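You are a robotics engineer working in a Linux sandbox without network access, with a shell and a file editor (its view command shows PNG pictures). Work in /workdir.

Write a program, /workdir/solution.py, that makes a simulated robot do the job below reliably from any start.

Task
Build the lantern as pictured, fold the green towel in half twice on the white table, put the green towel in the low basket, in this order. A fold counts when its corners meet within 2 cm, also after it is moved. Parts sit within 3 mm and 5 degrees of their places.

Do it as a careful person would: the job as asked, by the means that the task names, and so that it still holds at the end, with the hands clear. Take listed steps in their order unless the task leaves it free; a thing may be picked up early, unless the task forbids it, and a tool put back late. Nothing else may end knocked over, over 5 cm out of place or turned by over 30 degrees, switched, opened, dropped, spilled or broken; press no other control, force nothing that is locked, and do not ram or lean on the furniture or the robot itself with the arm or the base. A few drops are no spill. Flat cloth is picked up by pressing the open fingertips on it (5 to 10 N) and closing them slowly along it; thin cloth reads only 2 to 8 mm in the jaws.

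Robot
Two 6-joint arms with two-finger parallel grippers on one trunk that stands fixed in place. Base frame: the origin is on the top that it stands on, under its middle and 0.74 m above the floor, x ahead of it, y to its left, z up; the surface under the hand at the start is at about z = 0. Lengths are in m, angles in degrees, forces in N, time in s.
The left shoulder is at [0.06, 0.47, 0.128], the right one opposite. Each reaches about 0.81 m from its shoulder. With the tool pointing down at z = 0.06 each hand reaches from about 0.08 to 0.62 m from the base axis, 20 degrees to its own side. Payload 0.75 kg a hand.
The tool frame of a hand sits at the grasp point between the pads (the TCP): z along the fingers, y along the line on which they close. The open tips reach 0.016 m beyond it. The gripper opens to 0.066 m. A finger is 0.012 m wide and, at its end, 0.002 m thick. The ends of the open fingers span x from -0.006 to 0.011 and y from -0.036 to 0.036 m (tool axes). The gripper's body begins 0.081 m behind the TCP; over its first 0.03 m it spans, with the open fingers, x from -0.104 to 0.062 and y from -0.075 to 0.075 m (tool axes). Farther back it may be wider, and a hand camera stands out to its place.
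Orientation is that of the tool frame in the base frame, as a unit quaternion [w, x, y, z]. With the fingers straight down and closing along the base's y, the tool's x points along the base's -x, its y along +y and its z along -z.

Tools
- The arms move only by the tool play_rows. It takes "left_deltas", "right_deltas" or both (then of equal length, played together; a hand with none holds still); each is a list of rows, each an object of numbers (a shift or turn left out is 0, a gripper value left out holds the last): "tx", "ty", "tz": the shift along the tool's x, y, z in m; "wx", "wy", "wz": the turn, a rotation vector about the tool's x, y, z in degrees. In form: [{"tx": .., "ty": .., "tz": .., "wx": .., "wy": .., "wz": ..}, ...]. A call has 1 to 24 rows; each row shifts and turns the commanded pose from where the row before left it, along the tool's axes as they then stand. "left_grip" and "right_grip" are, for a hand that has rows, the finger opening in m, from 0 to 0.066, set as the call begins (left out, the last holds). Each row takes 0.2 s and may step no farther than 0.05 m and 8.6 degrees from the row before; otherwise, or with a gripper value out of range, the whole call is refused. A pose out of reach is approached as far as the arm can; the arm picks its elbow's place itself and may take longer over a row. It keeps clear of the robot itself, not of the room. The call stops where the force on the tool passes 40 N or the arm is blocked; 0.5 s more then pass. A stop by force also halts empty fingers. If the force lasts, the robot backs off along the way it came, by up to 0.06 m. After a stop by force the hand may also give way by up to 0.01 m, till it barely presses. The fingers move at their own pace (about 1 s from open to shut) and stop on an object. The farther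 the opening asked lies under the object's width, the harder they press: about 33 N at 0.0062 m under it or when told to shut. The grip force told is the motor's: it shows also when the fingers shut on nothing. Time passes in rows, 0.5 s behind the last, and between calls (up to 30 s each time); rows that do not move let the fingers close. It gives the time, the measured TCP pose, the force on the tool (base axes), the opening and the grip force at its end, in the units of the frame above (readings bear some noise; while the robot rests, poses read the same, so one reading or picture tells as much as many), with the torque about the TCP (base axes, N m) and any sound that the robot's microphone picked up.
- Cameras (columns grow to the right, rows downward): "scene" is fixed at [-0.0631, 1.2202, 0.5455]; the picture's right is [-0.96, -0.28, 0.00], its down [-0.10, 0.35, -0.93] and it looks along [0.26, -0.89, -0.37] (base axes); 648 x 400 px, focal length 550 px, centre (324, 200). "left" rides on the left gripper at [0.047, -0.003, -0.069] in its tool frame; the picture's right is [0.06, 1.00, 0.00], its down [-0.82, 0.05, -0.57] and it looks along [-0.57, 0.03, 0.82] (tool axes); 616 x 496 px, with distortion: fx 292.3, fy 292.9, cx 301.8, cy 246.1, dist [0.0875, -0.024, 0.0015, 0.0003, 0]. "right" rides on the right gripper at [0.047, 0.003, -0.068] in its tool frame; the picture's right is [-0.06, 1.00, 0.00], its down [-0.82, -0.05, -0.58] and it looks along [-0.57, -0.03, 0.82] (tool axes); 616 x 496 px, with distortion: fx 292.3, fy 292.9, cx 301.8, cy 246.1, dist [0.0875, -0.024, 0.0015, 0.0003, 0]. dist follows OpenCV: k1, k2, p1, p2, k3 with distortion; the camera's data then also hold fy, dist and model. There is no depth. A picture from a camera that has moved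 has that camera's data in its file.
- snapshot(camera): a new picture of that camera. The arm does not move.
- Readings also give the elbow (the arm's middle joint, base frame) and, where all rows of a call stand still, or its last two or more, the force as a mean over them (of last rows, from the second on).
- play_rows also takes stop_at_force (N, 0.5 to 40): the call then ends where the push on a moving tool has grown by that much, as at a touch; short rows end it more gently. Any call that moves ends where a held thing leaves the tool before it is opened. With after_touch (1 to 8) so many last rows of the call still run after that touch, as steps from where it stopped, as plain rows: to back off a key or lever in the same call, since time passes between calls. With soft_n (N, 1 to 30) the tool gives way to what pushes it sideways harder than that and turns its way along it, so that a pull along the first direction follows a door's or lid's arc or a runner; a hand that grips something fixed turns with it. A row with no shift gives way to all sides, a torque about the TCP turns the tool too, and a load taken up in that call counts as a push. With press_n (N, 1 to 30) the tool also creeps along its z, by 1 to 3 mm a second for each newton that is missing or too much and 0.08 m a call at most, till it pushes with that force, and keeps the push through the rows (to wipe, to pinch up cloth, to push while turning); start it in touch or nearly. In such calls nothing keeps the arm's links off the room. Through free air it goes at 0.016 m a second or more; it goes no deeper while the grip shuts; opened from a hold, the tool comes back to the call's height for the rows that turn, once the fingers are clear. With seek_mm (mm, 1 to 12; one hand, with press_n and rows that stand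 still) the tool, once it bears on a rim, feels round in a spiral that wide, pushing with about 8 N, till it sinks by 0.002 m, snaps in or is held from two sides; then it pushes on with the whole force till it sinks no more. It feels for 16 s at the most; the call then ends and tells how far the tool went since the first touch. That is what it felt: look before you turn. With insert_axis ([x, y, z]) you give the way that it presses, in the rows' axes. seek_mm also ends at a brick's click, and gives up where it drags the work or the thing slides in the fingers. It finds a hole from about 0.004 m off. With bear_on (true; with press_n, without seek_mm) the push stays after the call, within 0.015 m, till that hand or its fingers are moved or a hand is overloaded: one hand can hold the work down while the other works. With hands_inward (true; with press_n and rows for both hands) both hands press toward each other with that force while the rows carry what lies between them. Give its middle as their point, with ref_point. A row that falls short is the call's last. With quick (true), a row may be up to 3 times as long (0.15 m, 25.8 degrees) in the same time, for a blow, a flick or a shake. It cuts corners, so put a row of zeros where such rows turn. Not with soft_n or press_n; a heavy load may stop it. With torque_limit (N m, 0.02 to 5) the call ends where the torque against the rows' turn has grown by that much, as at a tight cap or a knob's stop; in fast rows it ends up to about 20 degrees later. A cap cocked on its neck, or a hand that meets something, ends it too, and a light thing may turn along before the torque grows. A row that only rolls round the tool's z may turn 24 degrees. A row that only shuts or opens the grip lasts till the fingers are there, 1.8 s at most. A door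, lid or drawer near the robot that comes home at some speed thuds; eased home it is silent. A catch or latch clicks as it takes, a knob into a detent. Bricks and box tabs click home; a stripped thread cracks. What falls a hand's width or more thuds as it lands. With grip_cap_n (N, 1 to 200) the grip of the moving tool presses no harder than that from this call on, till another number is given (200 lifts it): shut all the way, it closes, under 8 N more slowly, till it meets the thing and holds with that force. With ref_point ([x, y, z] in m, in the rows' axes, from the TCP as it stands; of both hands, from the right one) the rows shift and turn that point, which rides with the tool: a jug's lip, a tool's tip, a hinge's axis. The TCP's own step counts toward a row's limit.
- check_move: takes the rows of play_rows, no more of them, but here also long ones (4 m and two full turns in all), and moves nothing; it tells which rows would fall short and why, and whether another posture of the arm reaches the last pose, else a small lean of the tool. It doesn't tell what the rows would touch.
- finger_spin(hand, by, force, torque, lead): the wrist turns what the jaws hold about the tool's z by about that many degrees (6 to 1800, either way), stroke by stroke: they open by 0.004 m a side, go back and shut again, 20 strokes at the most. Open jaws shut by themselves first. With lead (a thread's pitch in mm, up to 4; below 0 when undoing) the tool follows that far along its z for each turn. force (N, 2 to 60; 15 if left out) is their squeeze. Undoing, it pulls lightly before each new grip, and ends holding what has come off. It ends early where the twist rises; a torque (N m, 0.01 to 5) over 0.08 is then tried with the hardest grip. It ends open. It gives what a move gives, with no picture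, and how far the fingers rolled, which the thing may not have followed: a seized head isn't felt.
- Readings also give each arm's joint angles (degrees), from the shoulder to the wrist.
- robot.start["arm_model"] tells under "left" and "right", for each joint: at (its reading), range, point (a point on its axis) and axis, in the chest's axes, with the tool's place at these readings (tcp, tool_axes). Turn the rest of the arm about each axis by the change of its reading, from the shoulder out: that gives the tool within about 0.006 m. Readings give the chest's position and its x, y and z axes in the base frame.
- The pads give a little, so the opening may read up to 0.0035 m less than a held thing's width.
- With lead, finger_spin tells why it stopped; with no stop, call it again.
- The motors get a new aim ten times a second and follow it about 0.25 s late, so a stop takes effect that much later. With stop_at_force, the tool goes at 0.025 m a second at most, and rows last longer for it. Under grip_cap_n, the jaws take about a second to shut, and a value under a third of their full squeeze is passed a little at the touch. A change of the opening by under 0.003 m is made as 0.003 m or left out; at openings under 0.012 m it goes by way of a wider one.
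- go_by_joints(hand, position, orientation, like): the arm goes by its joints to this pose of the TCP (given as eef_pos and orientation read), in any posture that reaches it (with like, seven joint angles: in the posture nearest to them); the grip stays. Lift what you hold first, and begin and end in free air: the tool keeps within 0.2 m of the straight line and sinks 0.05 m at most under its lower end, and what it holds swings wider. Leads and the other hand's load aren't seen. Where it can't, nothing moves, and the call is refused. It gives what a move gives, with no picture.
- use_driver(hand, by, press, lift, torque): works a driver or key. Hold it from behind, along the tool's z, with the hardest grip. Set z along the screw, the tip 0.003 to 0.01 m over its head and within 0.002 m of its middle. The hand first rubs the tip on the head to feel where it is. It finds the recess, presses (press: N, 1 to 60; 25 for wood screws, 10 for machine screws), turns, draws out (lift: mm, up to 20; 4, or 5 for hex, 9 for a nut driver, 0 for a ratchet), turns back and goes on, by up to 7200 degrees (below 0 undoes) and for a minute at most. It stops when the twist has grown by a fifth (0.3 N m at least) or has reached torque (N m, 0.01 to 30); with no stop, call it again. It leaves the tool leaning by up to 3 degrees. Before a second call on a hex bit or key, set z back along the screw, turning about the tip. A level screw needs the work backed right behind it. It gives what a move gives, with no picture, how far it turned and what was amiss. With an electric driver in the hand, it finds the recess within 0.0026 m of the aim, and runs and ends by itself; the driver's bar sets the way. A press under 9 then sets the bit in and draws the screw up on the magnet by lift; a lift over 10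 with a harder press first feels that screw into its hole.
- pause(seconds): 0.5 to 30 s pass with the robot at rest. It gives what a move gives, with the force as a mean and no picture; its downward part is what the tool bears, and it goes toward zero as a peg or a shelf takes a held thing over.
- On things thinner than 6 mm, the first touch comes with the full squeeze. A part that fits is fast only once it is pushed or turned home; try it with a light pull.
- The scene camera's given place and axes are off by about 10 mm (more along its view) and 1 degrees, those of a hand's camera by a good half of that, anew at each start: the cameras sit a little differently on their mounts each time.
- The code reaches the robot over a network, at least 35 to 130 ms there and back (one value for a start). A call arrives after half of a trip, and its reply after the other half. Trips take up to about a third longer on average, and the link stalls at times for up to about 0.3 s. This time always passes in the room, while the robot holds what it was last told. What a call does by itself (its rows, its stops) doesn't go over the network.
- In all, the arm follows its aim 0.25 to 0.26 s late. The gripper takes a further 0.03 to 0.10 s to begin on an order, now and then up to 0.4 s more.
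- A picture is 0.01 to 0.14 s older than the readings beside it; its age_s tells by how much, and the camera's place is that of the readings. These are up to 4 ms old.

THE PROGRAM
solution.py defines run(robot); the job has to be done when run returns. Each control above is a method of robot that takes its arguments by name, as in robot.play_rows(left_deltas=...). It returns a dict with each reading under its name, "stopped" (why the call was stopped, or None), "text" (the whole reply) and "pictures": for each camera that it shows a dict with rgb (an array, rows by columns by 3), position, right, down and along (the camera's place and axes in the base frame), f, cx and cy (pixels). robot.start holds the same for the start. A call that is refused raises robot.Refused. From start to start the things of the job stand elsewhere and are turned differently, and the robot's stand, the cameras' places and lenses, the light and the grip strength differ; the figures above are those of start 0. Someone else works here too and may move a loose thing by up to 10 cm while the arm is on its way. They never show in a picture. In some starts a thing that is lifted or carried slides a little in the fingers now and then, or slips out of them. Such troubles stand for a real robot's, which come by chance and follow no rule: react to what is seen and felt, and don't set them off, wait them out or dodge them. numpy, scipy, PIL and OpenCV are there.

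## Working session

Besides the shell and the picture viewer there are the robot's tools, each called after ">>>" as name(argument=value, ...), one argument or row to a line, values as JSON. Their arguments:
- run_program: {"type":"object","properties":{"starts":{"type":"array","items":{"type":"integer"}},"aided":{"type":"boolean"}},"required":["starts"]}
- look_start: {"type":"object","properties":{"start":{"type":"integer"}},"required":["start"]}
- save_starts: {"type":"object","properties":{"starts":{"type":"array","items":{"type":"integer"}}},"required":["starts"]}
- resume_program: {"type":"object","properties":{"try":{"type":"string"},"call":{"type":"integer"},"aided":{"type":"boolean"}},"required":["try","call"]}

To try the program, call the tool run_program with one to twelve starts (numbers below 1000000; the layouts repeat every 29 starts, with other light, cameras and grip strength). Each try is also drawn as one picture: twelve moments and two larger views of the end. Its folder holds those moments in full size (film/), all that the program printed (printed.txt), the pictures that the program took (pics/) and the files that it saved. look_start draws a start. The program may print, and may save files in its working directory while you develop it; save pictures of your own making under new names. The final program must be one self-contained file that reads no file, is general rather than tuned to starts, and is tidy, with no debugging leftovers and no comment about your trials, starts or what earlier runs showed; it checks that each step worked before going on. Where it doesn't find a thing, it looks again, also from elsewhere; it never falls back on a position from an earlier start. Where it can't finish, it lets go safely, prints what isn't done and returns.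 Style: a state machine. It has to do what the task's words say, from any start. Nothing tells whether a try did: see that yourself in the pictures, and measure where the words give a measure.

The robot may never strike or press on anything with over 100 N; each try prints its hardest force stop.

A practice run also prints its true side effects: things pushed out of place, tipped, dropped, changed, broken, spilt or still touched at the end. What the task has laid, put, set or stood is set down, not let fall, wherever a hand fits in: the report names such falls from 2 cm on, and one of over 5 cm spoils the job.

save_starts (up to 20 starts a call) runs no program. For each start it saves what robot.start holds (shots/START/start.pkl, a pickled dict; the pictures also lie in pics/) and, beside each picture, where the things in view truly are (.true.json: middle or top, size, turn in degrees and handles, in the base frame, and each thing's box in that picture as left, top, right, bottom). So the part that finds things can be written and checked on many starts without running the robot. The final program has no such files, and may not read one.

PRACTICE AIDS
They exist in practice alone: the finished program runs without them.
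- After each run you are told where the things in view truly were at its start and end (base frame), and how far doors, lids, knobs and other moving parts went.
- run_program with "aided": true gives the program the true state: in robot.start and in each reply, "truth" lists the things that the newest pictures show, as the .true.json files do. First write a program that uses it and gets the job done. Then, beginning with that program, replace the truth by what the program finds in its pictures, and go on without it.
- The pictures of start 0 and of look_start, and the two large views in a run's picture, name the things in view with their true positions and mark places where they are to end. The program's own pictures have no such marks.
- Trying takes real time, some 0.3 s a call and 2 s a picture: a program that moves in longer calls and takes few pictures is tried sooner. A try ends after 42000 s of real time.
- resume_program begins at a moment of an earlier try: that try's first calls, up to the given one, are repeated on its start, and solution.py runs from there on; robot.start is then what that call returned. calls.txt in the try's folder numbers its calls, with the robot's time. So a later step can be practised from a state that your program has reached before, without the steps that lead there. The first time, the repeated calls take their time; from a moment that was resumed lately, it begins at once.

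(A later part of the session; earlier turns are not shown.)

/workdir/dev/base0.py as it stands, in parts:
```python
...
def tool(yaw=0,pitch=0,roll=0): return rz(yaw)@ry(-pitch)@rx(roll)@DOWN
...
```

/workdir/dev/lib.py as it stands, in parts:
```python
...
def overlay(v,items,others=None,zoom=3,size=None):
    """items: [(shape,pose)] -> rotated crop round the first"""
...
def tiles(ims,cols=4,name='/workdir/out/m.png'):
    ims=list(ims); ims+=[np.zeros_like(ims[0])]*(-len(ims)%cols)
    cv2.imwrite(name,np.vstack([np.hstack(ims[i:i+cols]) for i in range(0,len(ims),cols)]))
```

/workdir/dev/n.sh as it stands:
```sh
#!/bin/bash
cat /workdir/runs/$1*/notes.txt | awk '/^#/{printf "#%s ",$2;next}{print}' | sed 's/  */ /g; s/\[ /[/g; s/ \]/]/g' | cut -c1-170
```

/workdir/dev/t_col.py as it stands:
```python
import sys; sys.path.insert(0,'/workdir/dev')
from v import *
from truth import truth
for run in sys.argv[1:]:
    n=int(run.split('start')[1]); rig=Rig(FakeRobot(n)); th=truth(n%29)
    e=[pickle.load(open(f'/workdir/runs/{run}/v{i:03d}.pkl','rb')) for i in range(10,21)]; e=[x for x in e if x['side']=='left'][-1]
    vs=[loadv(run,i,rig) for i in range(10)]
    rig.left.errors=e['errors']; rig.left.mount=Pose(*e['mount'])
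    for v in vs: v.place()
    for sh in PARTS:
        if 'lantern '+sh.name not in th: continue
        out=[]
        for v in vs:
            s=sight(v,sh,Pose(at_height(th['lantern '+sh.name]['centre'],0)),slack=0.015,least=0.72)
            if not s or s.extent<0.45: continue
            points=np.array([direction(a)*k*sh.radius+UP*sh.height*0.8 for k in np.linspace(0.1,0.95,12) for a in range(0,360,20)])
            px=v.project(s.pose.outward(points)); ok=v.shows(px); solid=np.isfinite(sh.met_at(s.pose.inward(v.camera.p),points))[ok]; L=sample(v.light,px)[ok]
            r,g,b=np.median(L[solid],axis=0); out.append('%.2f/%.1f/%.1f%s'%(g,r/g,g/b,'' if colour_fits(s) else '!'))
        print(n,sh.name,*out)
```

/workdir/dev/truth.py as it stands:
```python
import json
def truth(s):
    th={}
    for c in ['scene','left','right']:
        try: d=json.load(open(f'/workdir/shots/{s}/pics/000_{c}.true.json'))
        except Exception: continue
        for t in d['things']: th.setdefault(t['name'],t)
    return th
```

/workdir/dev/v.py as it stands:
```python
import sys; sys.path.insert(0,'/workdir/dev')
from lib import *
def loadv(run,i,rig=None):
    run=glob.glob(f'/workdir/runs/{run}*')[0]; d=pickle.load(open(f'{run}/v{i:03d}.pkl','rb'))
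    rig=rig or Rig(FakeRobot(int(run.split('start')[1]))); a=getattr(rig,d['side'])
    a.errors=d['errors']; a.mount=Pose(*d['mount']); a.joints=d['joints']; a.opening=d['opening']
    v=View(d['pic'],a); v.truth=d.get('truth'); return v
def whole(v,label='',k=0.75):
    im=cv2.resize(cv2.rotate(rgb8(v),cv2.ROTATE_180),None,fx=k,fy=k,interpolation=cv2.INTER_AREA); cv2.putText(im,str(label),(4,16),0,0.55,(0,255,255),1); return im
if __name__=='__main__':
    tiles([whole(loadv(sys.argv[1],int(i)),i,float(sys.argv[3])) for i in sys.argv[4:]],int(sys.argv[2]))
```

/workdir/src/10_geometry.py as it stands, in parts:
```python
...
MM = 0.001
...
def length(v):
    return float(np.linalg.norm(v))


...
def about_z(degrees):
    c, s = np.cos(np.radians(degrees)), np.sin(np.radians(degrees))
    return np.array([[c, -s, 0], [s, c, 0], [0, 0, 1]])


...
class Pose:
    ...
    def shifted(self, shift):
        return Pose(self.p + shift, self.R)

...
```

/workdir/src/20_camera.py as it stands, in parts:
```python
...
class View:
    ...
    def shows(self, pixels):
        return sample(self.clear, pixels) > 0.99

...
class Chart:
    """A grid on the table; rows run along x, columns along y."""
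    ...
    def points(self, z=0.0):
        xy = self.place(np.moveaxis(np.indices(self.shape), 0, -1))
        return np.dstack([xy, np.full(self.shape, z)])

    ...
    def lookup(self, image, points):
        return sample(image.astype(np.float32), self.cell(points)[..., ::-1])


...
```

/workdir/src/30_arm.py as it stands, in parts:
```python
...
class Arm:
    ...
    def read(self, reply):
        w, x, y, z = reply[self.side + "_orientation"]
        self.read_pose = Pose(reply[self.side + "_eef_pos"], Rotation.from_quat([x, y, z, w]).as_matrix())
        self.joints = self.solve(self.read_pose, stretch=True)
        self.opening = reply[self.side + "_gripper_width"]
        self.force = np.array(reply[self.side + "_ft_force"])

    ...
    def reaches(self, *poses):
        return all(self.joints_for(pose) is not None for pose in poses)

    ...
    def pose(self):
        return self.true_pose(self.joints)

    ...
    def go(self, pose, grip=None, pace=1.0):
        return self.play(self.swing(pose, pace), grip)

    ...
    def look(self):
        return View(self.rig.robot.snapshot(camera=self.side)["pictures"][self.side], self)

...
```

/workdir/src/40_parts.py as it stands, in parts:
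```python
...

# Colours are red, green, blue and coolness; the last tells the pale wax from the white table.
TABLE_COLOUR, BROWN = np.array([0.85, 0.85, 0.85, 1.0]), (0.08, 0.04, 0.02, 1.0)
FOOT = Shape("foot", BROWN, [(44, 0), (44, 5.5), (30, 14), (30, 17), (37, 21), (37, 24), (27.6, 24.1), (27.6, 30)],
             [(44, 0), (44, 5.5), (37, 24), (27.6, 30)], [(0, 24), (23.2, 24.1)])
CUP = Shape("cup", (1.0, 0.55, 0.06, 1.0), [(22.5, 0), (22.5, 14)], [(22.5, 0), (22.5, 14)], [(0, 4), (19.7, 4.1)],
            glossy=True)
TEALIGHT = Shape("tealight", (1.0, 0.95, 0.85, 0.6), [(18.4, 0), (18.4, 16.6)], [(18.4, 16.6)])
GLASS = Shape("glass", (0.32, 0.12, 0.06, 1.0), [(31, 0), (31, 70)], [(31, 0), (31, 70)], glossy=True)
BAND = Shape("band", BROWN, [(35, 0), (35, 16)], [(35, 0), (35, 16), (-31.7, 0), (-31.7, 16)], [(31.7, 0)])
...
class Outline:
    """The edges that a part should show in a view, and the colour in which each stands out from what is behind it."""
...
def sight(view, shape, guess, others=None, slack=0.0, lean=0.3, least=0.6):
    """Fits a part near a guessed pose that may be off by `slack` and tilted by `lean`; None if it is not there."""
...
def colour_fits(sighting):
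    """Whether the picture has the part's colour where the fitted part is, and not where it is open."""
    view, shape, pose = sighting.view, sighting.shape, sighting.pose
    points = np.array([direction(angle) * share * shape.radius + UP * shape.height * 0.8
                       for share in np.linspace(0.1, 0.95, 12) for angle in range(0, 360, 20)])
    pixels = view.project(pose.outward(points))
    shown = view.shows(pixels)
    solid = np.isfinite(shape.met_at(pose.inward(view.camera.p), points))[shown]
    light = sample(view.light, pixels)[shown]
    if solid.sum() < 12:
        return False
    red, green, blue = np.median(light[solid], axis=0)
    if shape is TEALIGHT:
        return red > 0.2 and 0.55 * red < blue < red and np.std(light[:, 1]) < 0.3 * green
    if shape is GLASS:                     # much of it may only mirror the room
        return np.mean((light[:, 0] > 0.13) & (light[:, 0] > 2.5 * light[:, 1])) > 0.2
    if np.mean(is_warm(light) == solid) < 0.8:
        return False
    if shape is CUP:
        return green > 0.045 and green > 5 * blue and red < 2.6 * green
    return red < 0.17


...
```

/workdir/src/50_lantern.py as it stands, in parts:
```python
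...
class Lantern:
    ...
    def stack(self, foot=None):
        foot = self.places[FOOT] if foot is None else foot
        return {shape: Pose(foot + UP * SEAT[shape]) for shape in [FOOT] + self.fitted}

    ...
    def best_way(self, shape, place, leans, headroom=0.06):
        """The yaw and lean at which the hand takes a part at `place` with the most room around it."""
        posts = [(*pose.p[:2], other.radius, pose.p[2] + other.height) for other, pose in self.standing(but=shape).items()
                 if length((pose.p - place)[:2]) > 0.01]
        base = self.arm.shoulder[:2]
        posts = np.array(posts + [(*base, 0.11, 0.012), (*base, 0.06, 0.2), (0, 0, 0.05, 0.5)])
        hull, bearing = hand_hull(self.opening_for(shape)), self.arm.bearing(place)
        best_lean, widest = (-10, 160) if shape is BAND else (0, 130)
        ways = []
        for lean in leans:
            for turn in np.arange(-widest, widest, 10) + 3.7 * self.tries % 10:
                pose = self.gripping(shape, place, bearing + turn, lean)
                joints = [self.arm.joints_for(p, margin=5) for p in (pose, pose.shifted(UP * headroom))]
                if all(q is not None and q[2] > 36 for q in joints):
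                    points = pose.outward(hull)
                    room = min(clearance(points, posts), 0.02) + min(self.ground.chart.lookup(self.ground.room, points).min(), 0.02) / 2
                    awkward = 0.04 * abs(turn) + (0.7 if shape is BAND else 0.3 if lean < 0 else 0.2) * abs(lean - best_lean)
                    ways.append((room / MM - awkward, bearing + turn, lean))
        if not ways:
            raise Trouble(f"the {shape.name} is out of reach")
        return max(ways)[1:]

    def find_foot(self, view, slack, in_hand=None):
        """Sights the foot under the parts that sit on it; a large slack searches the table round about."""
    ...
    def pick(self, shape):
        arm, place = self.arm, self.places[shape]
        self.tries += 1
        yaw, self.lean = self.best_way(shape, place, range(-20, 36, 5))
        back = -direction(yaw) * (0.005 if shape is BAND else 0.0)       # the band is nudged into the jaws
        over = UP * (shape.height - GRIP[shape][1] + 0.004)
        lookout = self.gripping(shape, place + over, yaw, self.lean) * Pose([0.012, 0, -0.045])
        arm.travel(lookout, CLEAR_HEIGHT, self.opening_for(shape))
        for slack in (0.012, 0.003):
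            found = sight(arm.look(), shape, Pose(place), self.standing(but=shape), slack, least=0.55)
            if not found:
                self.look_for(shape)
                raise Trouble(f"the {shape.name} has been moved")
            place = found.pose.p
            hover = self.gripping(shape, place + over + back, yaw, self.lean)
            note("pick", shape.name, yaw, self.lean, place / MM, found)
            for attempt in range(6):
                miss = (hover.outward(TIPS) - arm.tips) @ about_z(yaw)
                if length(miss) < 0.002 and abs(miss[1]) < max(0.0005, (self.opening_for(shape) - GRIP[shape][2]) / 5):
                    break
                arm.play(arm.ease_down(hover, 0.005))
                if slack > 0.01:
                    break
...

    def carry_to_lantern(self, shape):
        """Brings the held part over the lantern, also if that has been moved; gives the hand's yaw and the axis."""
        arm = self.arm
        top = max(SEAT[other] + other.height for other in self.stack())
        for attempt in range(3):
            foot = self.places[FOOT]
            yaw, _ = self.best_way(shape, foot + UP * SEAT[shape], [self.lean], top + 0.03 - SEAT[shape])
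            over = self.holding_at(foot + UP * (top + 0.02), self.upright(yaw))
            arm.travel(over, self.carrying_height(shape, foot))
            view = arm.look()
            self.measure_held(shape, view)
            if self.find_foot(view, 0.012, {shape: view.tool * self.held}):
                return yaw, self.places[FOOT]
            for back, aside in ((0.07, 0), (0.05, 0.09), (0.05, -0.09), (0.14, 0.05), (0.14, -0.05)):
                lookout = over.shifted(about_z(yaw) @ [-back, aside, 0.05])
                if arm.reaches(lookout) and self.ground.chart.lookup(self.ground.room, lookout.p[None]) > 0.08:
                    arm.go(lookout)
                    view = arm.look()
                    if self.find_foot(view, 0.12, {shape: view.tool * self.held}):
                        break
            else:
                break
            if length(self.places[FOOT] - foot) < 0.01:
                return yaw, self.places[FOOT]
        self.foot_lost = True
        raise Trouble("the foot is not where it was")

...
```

>>> run_program(
  starts=[101,104,105,106,107,108,109,110],
)

```text
start 101: the program ran to its end; ended at 403 s after 238 calls; force stops 0; side effects: none; picture: runs/031_start101/film.png
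truly, at the start (base frame, m): lantern foot middle [0.416, 0.208, 0.015], turned -89.0 degrees; lantern cup middle [0.208, 0.188, 0.007], turned -88.0 degrees; lantern tealight middle [0.214, 0.041, 0.009], turned 145.0 degrees; lantern glass middle [0.154, 0.304, 0.035], turned 5.0 degrees; lantern band middle [0.316, 0.342, 0.008], turned 150.0 degrees; lantern crown middle [0.524, 0.315, 0.013], turned 101.0 degrees; green towel middle [0.388, -0.112, 0.004], its own corners [[0.251, -0.344, 0.003], [0.394, -0.221, 0.008], [0.509, 0.128, 0.003], [0.42, -0.054, 0.008]], 81% lying open; white table top [0.35, -0.1, 0.0], turned -90.0 degrees; low basket top [0.405, -0.469, 0.004], turned -91.0 degrees; leaflet middle [0.654, -0.117, 0.133], turned -86.0 degrees; laundry powder box middle [0.7, 0.25, 0.118], turned -90.0 degrees; parts bin middle [0.65, 0.46, 0.063], turned -90.0 degrees; low basket middle [0.405, -0.469, 0.034], turned -91.0 degrees
truly, at the end (base frame, m): lantern foot middle [0.399, 0.437, 0.015], turned -57.0 degrees; lantern cup middle [0.398, 0.437, 0.031], turned -31.0 degrees; lantern tealight middle [0.398, 0.438, 0.037], turned -150.0 degrees; lantern glass middle [0.399, 0.438, 0.059], turned 56.0 degrees; lantern band middle [0.4, 0.438, 0.032], turned 179.0 degrees; lantern crown middle [0.399, 0.438, 0.1], turned 118.0 degrees; green towel middle [0.388, -0.112, 0.004], its own corners [[0.251, -0.344, 0.003], [0.394, -0.221, 0.008], [0.509, 0.128, 0.003], [0.42, -0.054, 0.008]], 81% lying open; white table top [0.35, -0.1, 0.0], turned -90.0 degrees; low basket top [0.405, -0.469, 0.004], turned -91.0 degrees; parts bin middle [0.65, 0.46, 0.063], turned -90.0 degrees; low basket middle [0.405, -0.469, 0.034], turned -91.0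 degrees; laundry powder box middle [0.7, 0.25, 0.118], turned -90.0 degrees; parts bin middle [0.395, -0.66, 0.063], turned -90.0 degrees
truly, parts that move: washing machine start button slides from 0 (shut) to 2 (open) mm: -0 at the start, -0 to -0 on the way, -0 at the end
pick_part: the fingers have missed the band
fit_part: the foot is not where it was
pick_part: stopped in row 4 (left hand): the held thing left the tool
put_back: stopped in row 1 (left hand): the held thing left the tool
pick_part: the crown has been moved

start 104: the program ran to its end; ended at 260 s after 151 calls; force stops 0; side effects: none; picture: runs/031_start104/film.png
truly, at the start (base frame, m): lantern foot middle [0.127, 0.131, 0.015], turned -65.0 degrees; lantern cup middle [0.387, 0.302, 0.007], turned -59.0 degrees; lantern tealight middle [0.173, 0.39, 0.009], turned 112.0 degrees; lantern glass middle [0.5, 0.312, 0.035], turned -112.0 degrees; lantern band middle [0.266, 0.301, 0.008], turned 157.0 degrees; lantern crown middle [0.335, 0.166, 0.013], turned 155.0 degrees; green towel middle [0.381, -0.114, 0.004], its own corners [[0.229, -0.336, 0.003], [0.38, -0.224, 0.008], [0.519, 0.117, 0.003], [0.418, -0.058, 0.008]], 81% lying open; white table top [0.35, -0.1, 0.0], turned -90.0 degrees; low basket top [0.369, -0.461, 0.004], turned -90.0 degrees; leaflet middle [0.643, -0.122, 0.133], turned -83.0 degrees; laundry powder box middle [0.7, 0.25, 0.118], turned -90.0 degrees; low basket middle [0.369, -0.461, 0.034], turned -90.0 degrees; parts bin middle [0.65, 0.46, 0.063], turned -90.0 degrees
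truly, at the end (base frame, m): lantern foot middle [0.324, 0.411, 0.015], turned 2.0 degrees; lantern cup middle [0.324, 0.411, 0.031], turned -46.0 degrees; lantern tealight middle [0.323, 0.412, 0.037], turned 136.0 degrees; lantern glass middle [0.324, 0.411, 0.059], turned -74.0 degrees; lantern band middle [0.325, 0.411, 0.032], turned -146.0 degrees; lantern crown middle [0.324, 0.411, 0.1], turned -170.0 degrees; green towel middle [0.381, -0.114, 0.004], its own corners [[0.229, -0.336, 0.003], [0.38, -0.224, 0.008], [0.519, 0.117, 0.003], [0.418, -0.058, 0.008]], 81% lying open; white table top [0.35, -0.1, 0.0], turned -90.0 degrees; low basket top [0.369, -0.461, 0.004], turned -90.0 degrees; low basket middle [0.369, -0.461, 0.034], turned -90.0 degrees; parts bin middle [0.65, 0.46, 0.063], turned -90.0 degrees; laundry powder box middle [0.7, 0.25, 0.118], turned -90.0 degrees; parts bin middle [0.395, -0.66, 0.063], turned -90.0 degrees
truly, parts that move: washing machine start button slides from 0 (shut) to 2 (open) mm: -0 at the start, -0 to -0 on the way, -0 at the end

start 105: the program ran to its end; ended at 423 s after 248 calls; force stops 0; side effects: none; picture: runs/031_start105/film.png
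truly, at the start (base frame, m): lantern foot middle [0.22, 0.243, 0.015], turned 10.0 degrees; lantern cup middle [0.559, 0.276, 0.007], turned 143.0 degrees; lantern tealight middle [0.473, 0.512, 0.009], turned -40.0 degrees; lantern glass middle [0.501, 0.367, 0.035], turned 1.0 degrees; lantern band middle [0.318, 0.545, 0.008], turned 138.0 degrees; lantern crown middle [0.392, 0.353, 0.013], turned -160.0 degrees; green towel middle [0.371, -0.012, 0.004], its own corners [[0.238, -0.246, 0.003], [0.378, -0.121, 0.008], [0.489, 0.23, 0.003], [0.402, 0.047, 0.008]], 81% lying open; white table top [0.35, 0.0, 0.0], turned -90.0 degrees; low basket top [0.39, -0.364, 0.004], turned -91.0 degrees; laundry powder box middle [0.7, 0.35, 0.118], turned -90.0 degrees; parts bin middle [0.65, 0.56, 0.063], turned -90.0 degrees; leaflet middle [0.662, 0.006, 0.133], turned -92.0 degrees; low basket middle [0.39, -0.364, 0.034], turned -91.0 degrees
truly, at the end (base frame, m): lantern foot middle [0.392, 0.463, 0.015], turned 64.0 degrees; lantern cup middle [0.392, 0.463, 0.031], turned -125.0 degrees; lantern tealight middle [0.392, 0.463, 0.037], turned 82.0 degrees; lantern glass middle [0.392, 0.463, 0.059], turned 13.0 degrees; lantern band middle [0.392, 0.464, 0.032], turned 138.0 degrees; lantern crown middle [0.392, 0.464, 0.1], turned -121.0 degrees; green towel middle [0.371, -0.012, 0.004], its own corners [[0.238, -0.246, 0.003], [0.378, -0.121, 0.008], [0.489, 0.23, 0.003], [0.402, 0.047, 0.008]], 81% lying open; white table top [0.35, 0.0, 0.0], turned -90.0 degrees; low basket top [0.39, -0.364, 0.004], turned -91.0 degrees; low basket middle [0.39, -0.364, 0.034], turned -91.0 degrees; parts bin middle [0.65, 0.56, 0.063], turned -90.0 degrees;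 laundry powder box middle [0.7, 0.35, 0.118], turned -90.0 degrees; parts bin middle [0.395, -0.56, 0.063], turned -90.0 degrees
pick_part: stopped in row 4 (left hand): the held thing left the tool
pick_part: stopped in row 4 (left hand): the held thing left the tool
fit_part: the cup does not go in
pick_part: the fingers have missed the band

start 106: the program ran to its end; ended at 393 s after 230 calls; force stops 0; side effects: none; picture: runs/031_start106/film.png
truly, at the start (base frame, m): lantern foot middle [0.106, 0.314, 0.015], turned 138.0 degrees; lantern cup middle [0.279, 0.53, 0.007], turned 154.0 degrees; lantern tealight middle [0.551, 0.475, 0.009], turned -55.0 degrees; lantern glass middle [0.467, 0.395, 0.035], turned 24.0 degrees; lantern band middle [0.285, 0.616, 0.008], turned -81.0 degrees; lantern crown middle [0.273, 0.359, 0.013], turned 15.0 degrees; green towel middle [0.384, 0.084, 0.004], its own corners [[0.235, -0.141, 0.003], [0.385, -0.026, 0.008], [0.519, 0.317, 0.003], [0.42, 0.14, 0.008]], 81% lying open; white table top [0.35, 0.1, 0.0], turned -90.0 degrees; low basket top [0.371, -0.259, 0.004], turned -92.0 degrees; parts bin middle [0.395, -0.46, 0.063], turned -90.0 degrees; low basket middle [0.371, -0.259, 0.034], turned -92.0 degrees; parts bin middle [0.65, -0.46, 0.063], turned -90.0 degrees; lid middle [0.7, -0.25, 0.249], turned -90.0 degrees; fabric softener middle [0.7, -0.25, 0.132], turned -90.0 degrees
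truly, at the end (base frame, m): lantern foot middle [0.395, 0.554, 0.015], turned -135.0 degrees; lantern cup middle [0.395, 0.554, 0.031], turned 121.0 degrees; lantern tealight middle [0.394, 0.554, 0.037], turned 28.0 degrees; lantern glass middle [0.394, 0.555, 0.059], turned 39.0 degrees; lantern band middle [0.395, 0.555, 0.032], turned -69.0 degrees; lantern crown middle [0.394, 0.555, 0.1], turned 57.0 degrees; green towel middle [0.384, 0.084, 0.004], its own corners [[0.235, -0.141, 0.003], [0.385, -0.026, 0.008], [0.519, 0.317, 0.003], [0.42, 0.14, 0.008]], 81% lying open; white table top [0.35, 0.1, 0.0], turned -90.0 degrees; low basket top [0.371, -0.259, 0.004], turned -92.0 degrees; low basket middle [0.371, -0.259, 0.034], turned -92.0 degrees; parts bin middle [0.395, -0.46, 0.063], turned -90.0 degrees; parts bin middle [0.65, 0.66, 0.063], turned -90.0 degrees; laundry powder box middle [0.7, 0.45, 0.118], turned -90.0 degrees
place_foot: stopped in row 5 (left hand): the held thing left the tool
place_foot: stopped in row 18 (left hand): the held thing left the tool
place_foot: the foot has been moved
pick_part: stopped in row 5 (left hand): the held thing left the tool
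pick_part: the glass has been moved
pick_part: the fingers have missed the band
pick_part: the fingers have missed the band

start 107: the program ran to its end; ended at 235 s after 143 calls; force stops 0; side effects: none; picture: runs/031_start107/film.png
truly, at the start (base frame, m): lantern foot middle [0.299, 0.406, 0.015], turned 133.0 degrees; lantern cup middle [0.338, 0.16, 0.007], turned 165.0 degrees; lantern tealight middle [0.367, 0.3, 0.009], turned 78.0 degrees; lantern glass middle [0.567, 0.192, 0.035], turned 173.0 degrees; lantern band middle [0.455, 0.354, 0.008], turned 94.0 degrees; lantern crown middle [0.441, 0.171, 0.013], turned -93.0 degrees; green towel middle [0.384, -0.1, 0.004], its own corners [[0.233, -0.323, 0.003], [0.384, -0.21, 0.008], [0.521, 0.132, 0.003], [0.42, -0.044, 0.008]], 82% lying open; white table top [0.35, -0.1, 0.0], turned -90.0 degrees; low basket top [0.397, -0.458, 0.004], turned -91.0 degrees; leaflet middle [0.645, -0.099, 0.133], turned -88.0 degrees; laundry powder box middle [0.7, 0.25, 0.118], turned -90.0 degrees; low basket middle [0.397, -0.458, 0.034], turned -91.0 degrees
truly, at the end (base frame, m): lantern foot middle [0.3, 0.405, 0.015], turned 133.0 degrees; lantern cup middle [0.299, 0.405, 0.031], turned -163.0 degrees; lantern tealight middle [0.299, 0.405, 0.037], turned 86.0 degrees; lantern glass middle [0.3, 0.405, 0.059], turned -157.0 degrees; lantern band middle [0.3, 0.404, 0.032], turned 98.0 degrees; lantern crown middle [0.299, 0.405, 0.1], turned -61.0 degrees; green towel middle [0.384, -0.1, 0.004], its own corners [[0.233, -0.323, 0.003], [0.384, -0.21, 0.008], [0.521, 0.132, 0.003], [0.42, -0.044, 0.008]], 82% lying open; white table top [0.35, -0.1, 0.0], turned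 -90.0 degrees; low basket top [0.397, -0.458, 0.004], turned -91.0 degrees; low basket middle [0.397, -0.458, 0.034], turned -91.0 degrees; parts bin middle [0.65, 0.46, 0.063], turned -90.0 degrees; laundry powder box middle [0.7, 0.25, 0.118], turned -90.0 degrees; parts bin middle [0.395, -0.66, 0.063], turned -90.0 degrees
truly, parts that move: washing machine start button slides from 0 (shut) to 2 (open) mm: -0 at the start, -0 to -0 on the way, -0 at the end

start 108: the program ran to its end; ended at 280 s after 162 calls; force stops 0; side effects: none; picture: runs/031_start108/film.png
truly, at the start (base frame, m): lantern foot middle [0.119, 0.318, 0.015], turned 5.0 degrees; lantern cup middle [0.241, 0.079, 0.007], turned 42.0 degrees; lantern tealight middle [0.21, 0.384, 0.009], turned 93.0 degrees; lantern glass middle [0.519, 0.24, 0.035], turned -7.0 degrees; lantern band middle [0.409, 0.28, 0.008], turned 72.0 degrees; lantern crown middle [0.259, 0.266, 0.013], turned -70.0 degrees; green towel middle [0.375, -0.123, 0.004], its own corners [[0.245, -0.359, 0.003], [0.384, -0.232, 0.008], [0.49, 0.121, 0.003], [0.406, -0.063, 0.008]], 81% lying open; white table top [0.35, -0.1, 0.0], turned -90.0 degrees; low basket top [0.399, -0.456, 0.004], turned -87.0 degrees; leaflet middle [0.628, -0.101, 0.133], turned -91.0 degrees; laundry powder box middle [0.7, 0.25, 0.118], turned -90.0 degrees
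truly, at the end (base frame, m): lantern foot middle [0.322, 0.37, 0.015], turned 53.0 degrees; lantern cup middle [0.322, 0.37, 0.031], turned 86.0 degrees; lantern tealight middle [0.322, 0.37, 0.037], turned 102.0 degrees; lantern glass middle [0.322, 0.371, 0.059], turned 19.0 degrees; lantern band middle [0.323, 0.37, 0.032], turned 76.0 degrees; lantern crown middle [0.322, 0.372, 0.1], turned -59.0 degrees; green towel middle [0.375, -0.123, 0.004], its own corners [[0.245, -0.359, 0.003], [0.384, -0.232, 0.008], [0.49, 0.121, 0.003], [0.406, -0.063, 0.008]], 81% lying open; white table top [0.35, -0.1, 0.0], turned -90.0 degrees; low basket top [0.399, -0.456, 0.004], turned -87.0 degrees; low basket middle [0.399, -0.456, 0.034], turned -87.0 degrees; parts bin middle [0.65, 0.46, 0.063], turned -90.0 degrees; laundry powder box middle [0.7, 0.25, 0.118], turned -90.0 degrees; parts bin middle [0.395, -0.66, 0.063], turned -90.0 degrees
truly, parts that move: washing machine start button slides from 0 (shut) to 2 (open) mm: -0 at the start, -0 to -0 on the way, -0 at the end
pick_part: the fingers have missed the band

start 109: the program ran to its end; ended at 275 s after 157 calls; force stops 0; side effects: none; picture: runs/031_start109/film.png
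truly, at the start (base frame, m): lantern foot middle [0.182, 0.113, 0.015], turned -69.0 degrees; lantern tealight middle [0.514, 0.193, 0.009], turned 103.0 degrees; lantern glass middle [0.338, 0.157, 0.035], turned 103.0 degrees; lantern band middle [0.395, 0.338, 0.008], turned -11.0 degrees; lantern crown middle [0.091, 0.238, 0.013], turned -74.0 degrees; green towel middle [0.356, -0.119, 0.004], its own corners [[0.215, -0.349, 0.003], [0.36, -0.228, 0.008], [0.481, 0.119, 0.003], [0.389, -0.061, 0.008]], 81% lying open; white table top [0.35, -0.1, 0.0], turned -90.0 degrees; low basket top [0.385, -0.47, 0.004], turned -90.0 degrees; leaflet middle [0.653, -0.118, 0.133], turned -86.0 degrees; low basket middle [0.385, -0.47, 0.034], turned -90.0 degrees; laundry powder box middle [0.7, 0.25, 0.118], turned -90.0 degrees
truly, at the end (base frame, m): lantern foot middle [0.317, 0.432, 0.015], turned -8.0 degrees; lantern cup middle [0.317, 0.432, 0.031], turned 160.0 degrees; lantern tealight middle [0.317, 0.431, 0.037], turned 126.0 degrees; lantern glass middle [0.318, 0.432, 0.059], turned 143.0 degrees; lantern band middle [0.318, 0.432, 0.032], turned 2.0 degrees; lantern crown middle [0.318, 0.433, 0.1], turned 0.0 degrees; green towel middle [0.356, -0.119, 0.004], its own corners [[0.215, -0.349, 0.003], [0.36, -0.228, 0.008], [0.481, 0.119, 0.003], [0.389, -0.061, 0.008]], 81% lying open; white table top [0.35, -0.1, 0.0], turned -90.0 degrees; low basket top [0.385, -0.47, 0.004], turned -90.0 degrees; low basket middle [0.385, -0.47, 0.034], turned -90.0 degrees; parts bin middle [0.65, 0.46, 0.063], turned -90.0 degrees; parts bin middle [0.395, -0.66, 0.063], turned -90.0 degrees; laundry powder box middle [0.7, 0.25, 0.118], turned -90.0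 degrees
truly, parts that move: washing machine start button slides from 0 (shut) to 2 (open) mm: -0 at the start, -0 to -0 on the way, -0 at the end

start 110: the program ran to its end; ended at 310 s after 190 calls; force stops 0; side effects: none; picture: runs/031_start110/film.png
truly, at the start (base frame, m): lantern foot middle [0.112, 0.094, 0.015], turned -138.0 degrees; lantern cup middle [0.392, 0.319, 0.007], turned 46.0 degrees; lantern tealight middle [0.264, 0.349, 0.009], turned -99.0 degrees; lantern glass middle [0.342, 0.215, 0.035], turned -153.0 degrees; lantern band middle [0.484, 0.29, 0.008], turned -105.0 degrees; lantern crown middle [0.097, 0.332, 0.013], turned 93.0 degrees; green towel middle [0.379, -0.098, 0.004], its own corners [[0.244, -0.331, 0.003], [0.386, -0.207, 0.008], [0.499, 0.143, 0.003], [0.411, -0.039, 0.008]], 81% lying open; white table top [0.35, -0.1, 0.0], turned -90.0 degrees; low basket top [0.374, -0.463, 0.004], turned -92.0 degrees; leaflet middle [0.652, -0.12, 0.133], turned -86.0 degrees; low basket middle [0.374, -0.463, 0.034], turned -92.0 degrees; laundry powder box middle [0.7, 0.25, 0.118], turned -90.0 degrees
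truly, at the end (base frame, m): lantern foot middle [0.336, 0.429, 0.015], turned -66.0 degrees; lantern cup middle [0.336, 0.429, 0.031], turned 62.0 degrees; lantern tealight middle [0.336, 0.43, 0.037], turned -76.0 degrees; lantern glass middle [0.337, 0.43, 0.059], turned -109.0 degrees; lantern band middle [0.337, 0.429, 0.032], turned -90.0 degrees; lantern crown middle [0.337, 0.43, 0.1], turned 161.0 degrees; green towel middle [0.379, -0.098, 0.004], its own corners [[0.244, -0.331, 0.003], [0.386, -0.207, 0.008], [0.499, 0.143, 0.003], [0.411, -0.039, 0.008]], 81% lying open; white table top [0.35, -0.1, 0.0], turned -90.0 degrees; low basket top [0.374, -0.463, 0.004], turned -92.0 degrees; low basket middle [0.374, -0.463, 0.034], turned -92.0 degrees; parts bin middle [0.65, 0.46, 0.063], turned -90.0 degrees; laundry powder box middle [0.7, 0.25, 0.118], turned -90.0 degrees; parts bin middle [0.395, -0.66, 0.063], turned -90.0 degrees
truly, parts that move: washing machine start button slides from 0 (shut) to 2 (open) mm: -0 at the start, -0 to -0 on the way, -0 at the end; washing machine power button slides from 0 (shut) to 2 (open) mm: -0 at the start, -0 to -0 on the way, -0 at the end
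place_foot: the foot has been moved
pick_part: the cup has been moved
pick_part: the cup has been moved
pick_part: the cup has been moved
```

```bash
cd /workdir && echo 101; dev/n.sh 031_start101 | awk '/pick band/{c=1} c' | cut -c1-100| grep -v "^glass" | sed -n '5,32p'; echo 105; dev/n.sh 031_start105 | awk '/pick cup/{c=1} c' | grep -v "^foot\|==\|STOP" | cut -c1-100 | sed -n '7,22p'; echo 110;  dev/n.sh 031_start110 | awk '/pick_part/{c=1} c' | head -14 | cut -c1-100
```

```text
101
== pick_part call 145 real 359
#52 pick band -35.2 -10 [319. 334.3 -0.7] [0.86 0.86]
#53 pick band -35.2 -10 [319.3 334.1 -0.9] [0.79 0.79]
gripped 64.6 [1.5 -1.9 1.4] [2.1 -0.3 6.1]
#54 held [-17.7 0.2 16.5] [0.2 0.4] [0.98 0.87] 64.6
== fit_part call 157 real 383
#55 held [-19.1 0.2 16.4] [0.4 0.5] [0.93 0.80] 64.0
foot [390.4 438.3 -0.9] [0.98 0.54]
#56 held [-19.1 0.2 16.5] [0.4 0.4] [0.97 0.82] 64.0
foot [390.1 438.5 -0.6] [0.98 0.54]
peck [0.1 0.7 -4.9] [0. -0.5 2.3]
down [1.2 1. -1.2] [-2.3 -0.3 9.9] 63.8
== check_part call 167 real 414
#57 foot [390. 438.6 -0.7] [0.99 0.61]
band 6.3811445 24.053917
== pick_part call 169 real 418
#58 pick crown -92.4 -10 [516.7 318.9 -0.6] [0.93 0.93]
#59 pick crown -92.4 -10 [516.6 319. -0.8] [1.00 1.00]
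gripped 61.0 [0. 0.6 -1.2] [-2.7 -0.3 5.1]
#60 held [0.3 -0. 23.7] [0.7 0.7] [1.00 0.81] 61.0
== fit_part call 181 real 441
#61 held [0.3 -0. 23.7] [0.5 0.2] [0.98 0.69] 61.0
#62 #63 #64 == put_back call 189 real 454
#65 foot [390. 438.9 0.2] [1.00 0.62]
== pick_part call 197 real 473
#66 pick crown -88.7 -10 [515.9 317.8 -0.6] [0.93 0.93]
#67 pick crown -88.7 -10 [515.7 318.1 -0.7] [1.00 1.00]
gripped 61.7 [0.1 0.3 -0.2] [-5.6 3. 3.8]
105
#26 pick cup 93.4 0 [561.6 279.8 -9.2] [0.76 0.76]
#27 pick cup 93.4 0 [561.8 278.2 -5.5] [0.63 0.63]
gripped 43.6 [0.3 1.2 -1.1] [-3.8 1.8 3.2]
#28 held [7. -0.1 18.] [-2.5 0.2] [0.92 0.72] 43.6
#29 held [7.1 0.2 17.6] [-0.6 -1.7] [0.93 0.72] 43.6
#30 held [7. 0.2 17.7] [-0.2 -0.2] [0.96 0.74] 43.6
peck [1.3 0.9 -2.] [0.5 0. 15.3]
#31 held [7. 0.3 17.7] [-0.3 0.1] [0.96 0.74] 43.6
peck [0.5 -0.1 -2.1] [-1.3 1.1 12.6]
down [2.1 -0.2 3.6] [-5.5 0.6 25.4] 43.6
#32 held [7. 0.2 17.8] [-1. -0.3] [0.97 0.76] 43.6
peck [1.1 -1.1 -1.7] [-1.3 -0.4 12.6]
#33 held [7. 0.3 17.8] [-0.1 -0.5] [0.99 0.77] 43.6
peck [1.1 1.2 -2.3] [-0.6 0.8 15.5]
down [2.4 1.3 3.5] [-6.2 0.4 25.] 43.6
#34 held [7. 0.3 17.8] [-0.5 -0.1] [0.97 0.77] 43.6
110
== pick_part call 65 real 172
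#25 #26 == put_back call 69 real 179
== pick_part call 72 real 184
#27 #28 == put_back call 76 real 192
== pick_part call 79 real 197
#29 #30 == put_back call 83 real 205
== pick_part call 86 real 210
#31 pick cup -22.2 0 [390.3 321.9 -5.] [0.56 0.56]
#32 pick cup -22.2 0 [387. 322.6 0.1] [0.80 0.80]
gripped 43.7 [1.2 0.4 -0.1] [2.6 -2.1 0.3]
#33 held [2. 0. 25.6] [-0.1 -0.1] [0.99 0.77] 43.7
== fit_part call 97 real 228
#34 held [2. 0. 25.7] [0.2 0.5] [0.96 0.73] 43.7
foot [329.6 431.4 -1.1] [1.00 0.68]
```

```bash
cd /workdir && cat > dev/t_cup.py <<'EOF'
import sys; sys.path.insert(0,'/workdir/dev')
from v import *
ims=[]
for run,i,g in [('031_start105',26,(559,276,0)),('031_start105',27,(559,276,0)),('031_start110',25,(387,322,0)),('031_start110',26,(387,322,0)),('031_start110',31,(387,322,0)),('031_start110',32,(387,322,0)),('023',21,(303,395,0)),('023',22,(303,395,0)),('028_start101',34,(202,188,0)),('028_start101',35,(202,188,0))]:
    v=loadv(run,i); guess=Pose(np.array(g)*MM)
    s=sight(v,CUP,guess,{},0.012,least=0.2)
    if s is None: print(run,i,None)
    else: print(run[-3:],i,(s.pose.p-guess.p)*1e3,s.pose.R[:2,2]*57.3,round(s.match,2),round(s.extent,2),colour_fits(s))
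    ims.append(cv2.resize(overlay(v,[(CUP,s.pose if s else guess)],{}),(260,260),interpolation=cv2.INTER_AREA))
tiles(ims,5)
EOF
python3 dev/t_cup.py
```

```text
105 26 [ 2.65  3.71 -9.08] [-0.03 -0.  ] 0.75 0.75 True
105 27 [ 2.54 -2.19 -0.14] [-0.13  0.06] 0.82 0.82 True
110 25 [ 3.03 -0.05 -4.3 ] [0.03 0.01] 0.55 0.55 True
110 26 [ 1.8  -0.19 -1.25] [-0.    0.03] 0.98 0.98 True
110 31 [ 3.47  0.09 -4.31] [0.03 0.01] 0.55 0.55 True
110 32 [ 2.88 -0.47 -3.  ] [ 0.04 -0.03] 0.49 0.49 True
023 21 [ 0.46  0.65 -0.62] [-0.02 -0.01] 0.93 0.93 True
023 22 [ 0.54  0.45 -1.27] [-0.05  0.04] 0.94 0.94 True
101 34 [ 0.81 -0.03 -0.38] [-0.    0.03] 0.95 0.95 True
101 35 [ 0.44 -0.05 -0.39] [-0.02  0.03] 0.91 0.91 False
```

View /workdir/out/m.png

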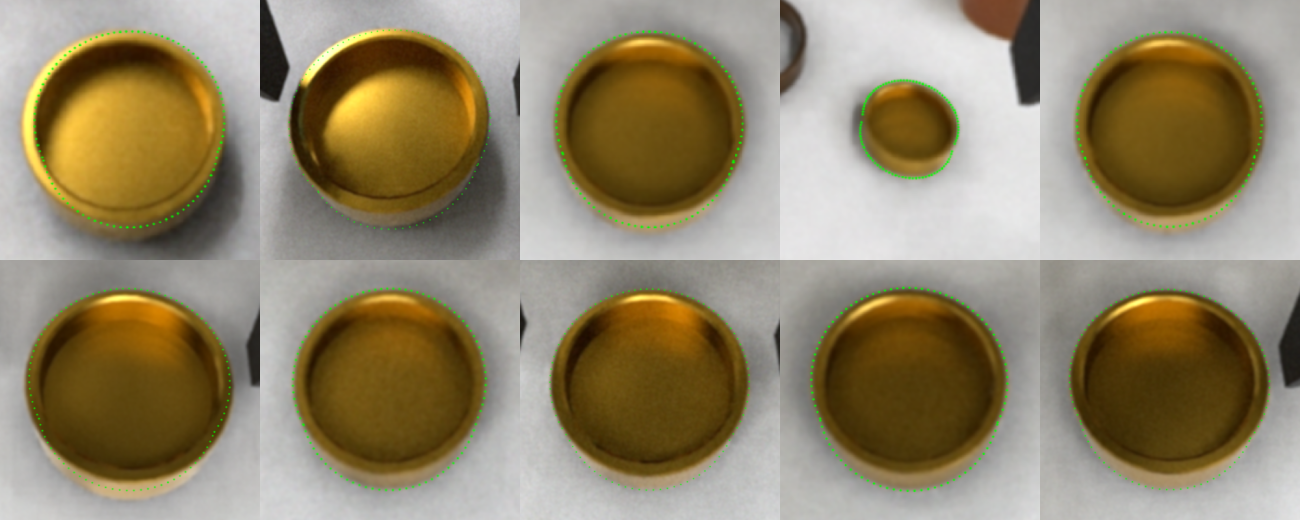

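```bash
cd /workdir && python3 - <<'EOF'
p='src/40_parts.py'; s=open(p).read()
s=s.replace("(0.08, 0.04, 0.02, 1.0)","(0.08, 0.04, 0.02, 0.3)").replace("(1.0, 0.55, 0.06, 1.0)","(1.0, 0.55, 0.4, 0.22)").replace("(0.32, 0.12, 0.06, 1.0)","(0.32, 0.12, 0.06, 0.3)")
s=s.replace("the last tells the pale wax from the white table","the last tells wax and bright brass from the white table")
s=s.replace("return green > 0.045 and green > 5 * blue and red < 2.6 * green","return green > 0.035 and green > 5 * blue and red < 2.7 * green")
open(p,'w').write(s)
p='src/50_lantern.py'; s=open(p).read()
s=s.replace('''            for back, aside in ((0.07, 0), (0.05, 0.09), (0.05, -0.09), (0.14, 0.05), (0.14, -0.05)):
                lookout = over.shifted(about_z(yaw) @ [-back, aside, 0.05])
                if arm.reaches(lookout) and self.ground.chart.lookup(self.ground.room, lookout.p[None]) > 0.08:
                    arm.go(lookout)
                    view = arm.look()
                    if self.find_foot(view, 0.12, {shape: view.tool * self.held}):
                        break
            else:
''','''            for lookout in self.lookouts(shape, view):
                arm.go(lookout)
                view = arm.look()
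                if self.find_foot(view, 0.12, {shape: view.tool * self.held}):
                    break
            else:
''')
s=s.replace('''    def carry_to_lantern(''','''    def lookouts(self, shape, view):
        """Poses near that of the view from which the foot should show beside the held part, the best first."""
        rated = []
        for shift in Chart((-0.12, -0.12), (0.13, 0.13), 0.06).points(0.05).reshape(-1, 3):
            pose = view.tool.shifted(shift)
            if self.arm.reaches(pose) and self.ground.chart.lookup(self.ground.room, pose.p[None]) > 0.08:
                things = {**self.stack(self.places[FOOT] - shift), shape: view.tool * self.held}
                outline = Outline(view, FOOT, things.pop(FOOT), things)
                shown = view.shows(outline.pixels).sum() if len(outline.pixels) else 0
                rated.append((shown / outline.whole - 1.5 * length(shift), pose))
        return [pose for _, pose in sorted(rated, key=lambda entry: -entry[0])[:4]]

    def carry_to_lantern(''')
s=s.replace("(0.7 if shape is BAND else 0.3 if lean < 0 else 0.2)","(0.7 if shape is BAND else 0.5 if lean < 0 else 0.2)")
s=s.replace('''            place = found.pose.p
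            hover''','''            ray = found.pose.p - found.view.camera.p
            place = found.pose.p + ray * (np.clip(found.pose.p[2], level - 0.002, level + 0.004) - found.pose.p[2]) / ray[2]
            hover''')
s=s.replace('''        self.tries += 1
''','''        level = place[2] if place[2] > 0.01 else 0.0
        self.tries += 1
''')
open(p,'w').write(s)
EOF
python3 dev/t_cup.py;  python3 dev/t_col.py 028_start101 028_start102 028_start100| grep cup
```

```text
105 26 [ 2.44 -2.96  3.87] [-0.   -0.02] 0.98 0.98 True
105 27 [ 2.23 -2.13  1.1 ] [ 0.1  -0.09] 0.93 0.89 True
110 25 [-0.19  1.04  2.69] [-0.01  0.01] 1.0 1.0 True
110 26 [2.41 6.   7.88] [ 0.   -0.03] 0.97 0.97 True
110 31 [0.17 1.02 2.77] [-0.02  0.02] 1.0 1.0 True
110 32 [-0.01  0.82  1.79] [-0.04 -0.02] 1.0 1.0 True
023 21 [-0.22  0.73  1.87] [-0.03 -0.  ] 1.0 1.0 True
023 22 [ 0.25  0.48 -0.03] [-0.14 -0.06] 1.0 1.0 True
101 34 [0.4  0.76 2.24] [0. 0.] 1.0 1.0 True
101 35 [0.26 0.38 0.83] [-0.01  0.  ] 1.0 0.98 True
101 cup 0.16/1.9/17.3 0.06/2.3/91.2 0.09/2.2/24.3 0.10/2.0/36.9
102 cup 0.07/2.2/61.5 0.07/2.3/72.4 0.07/2.3/61.4 1.16/1.5/9.8 0.12/2.0/42.5
100 cup 0.14/2.0/30.3 0.12/2.1/40.1 0.45/1.8/10.7 0.52/1.7/9.1 0.12/2.1/20.3 0.14/2.1/25.2
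```

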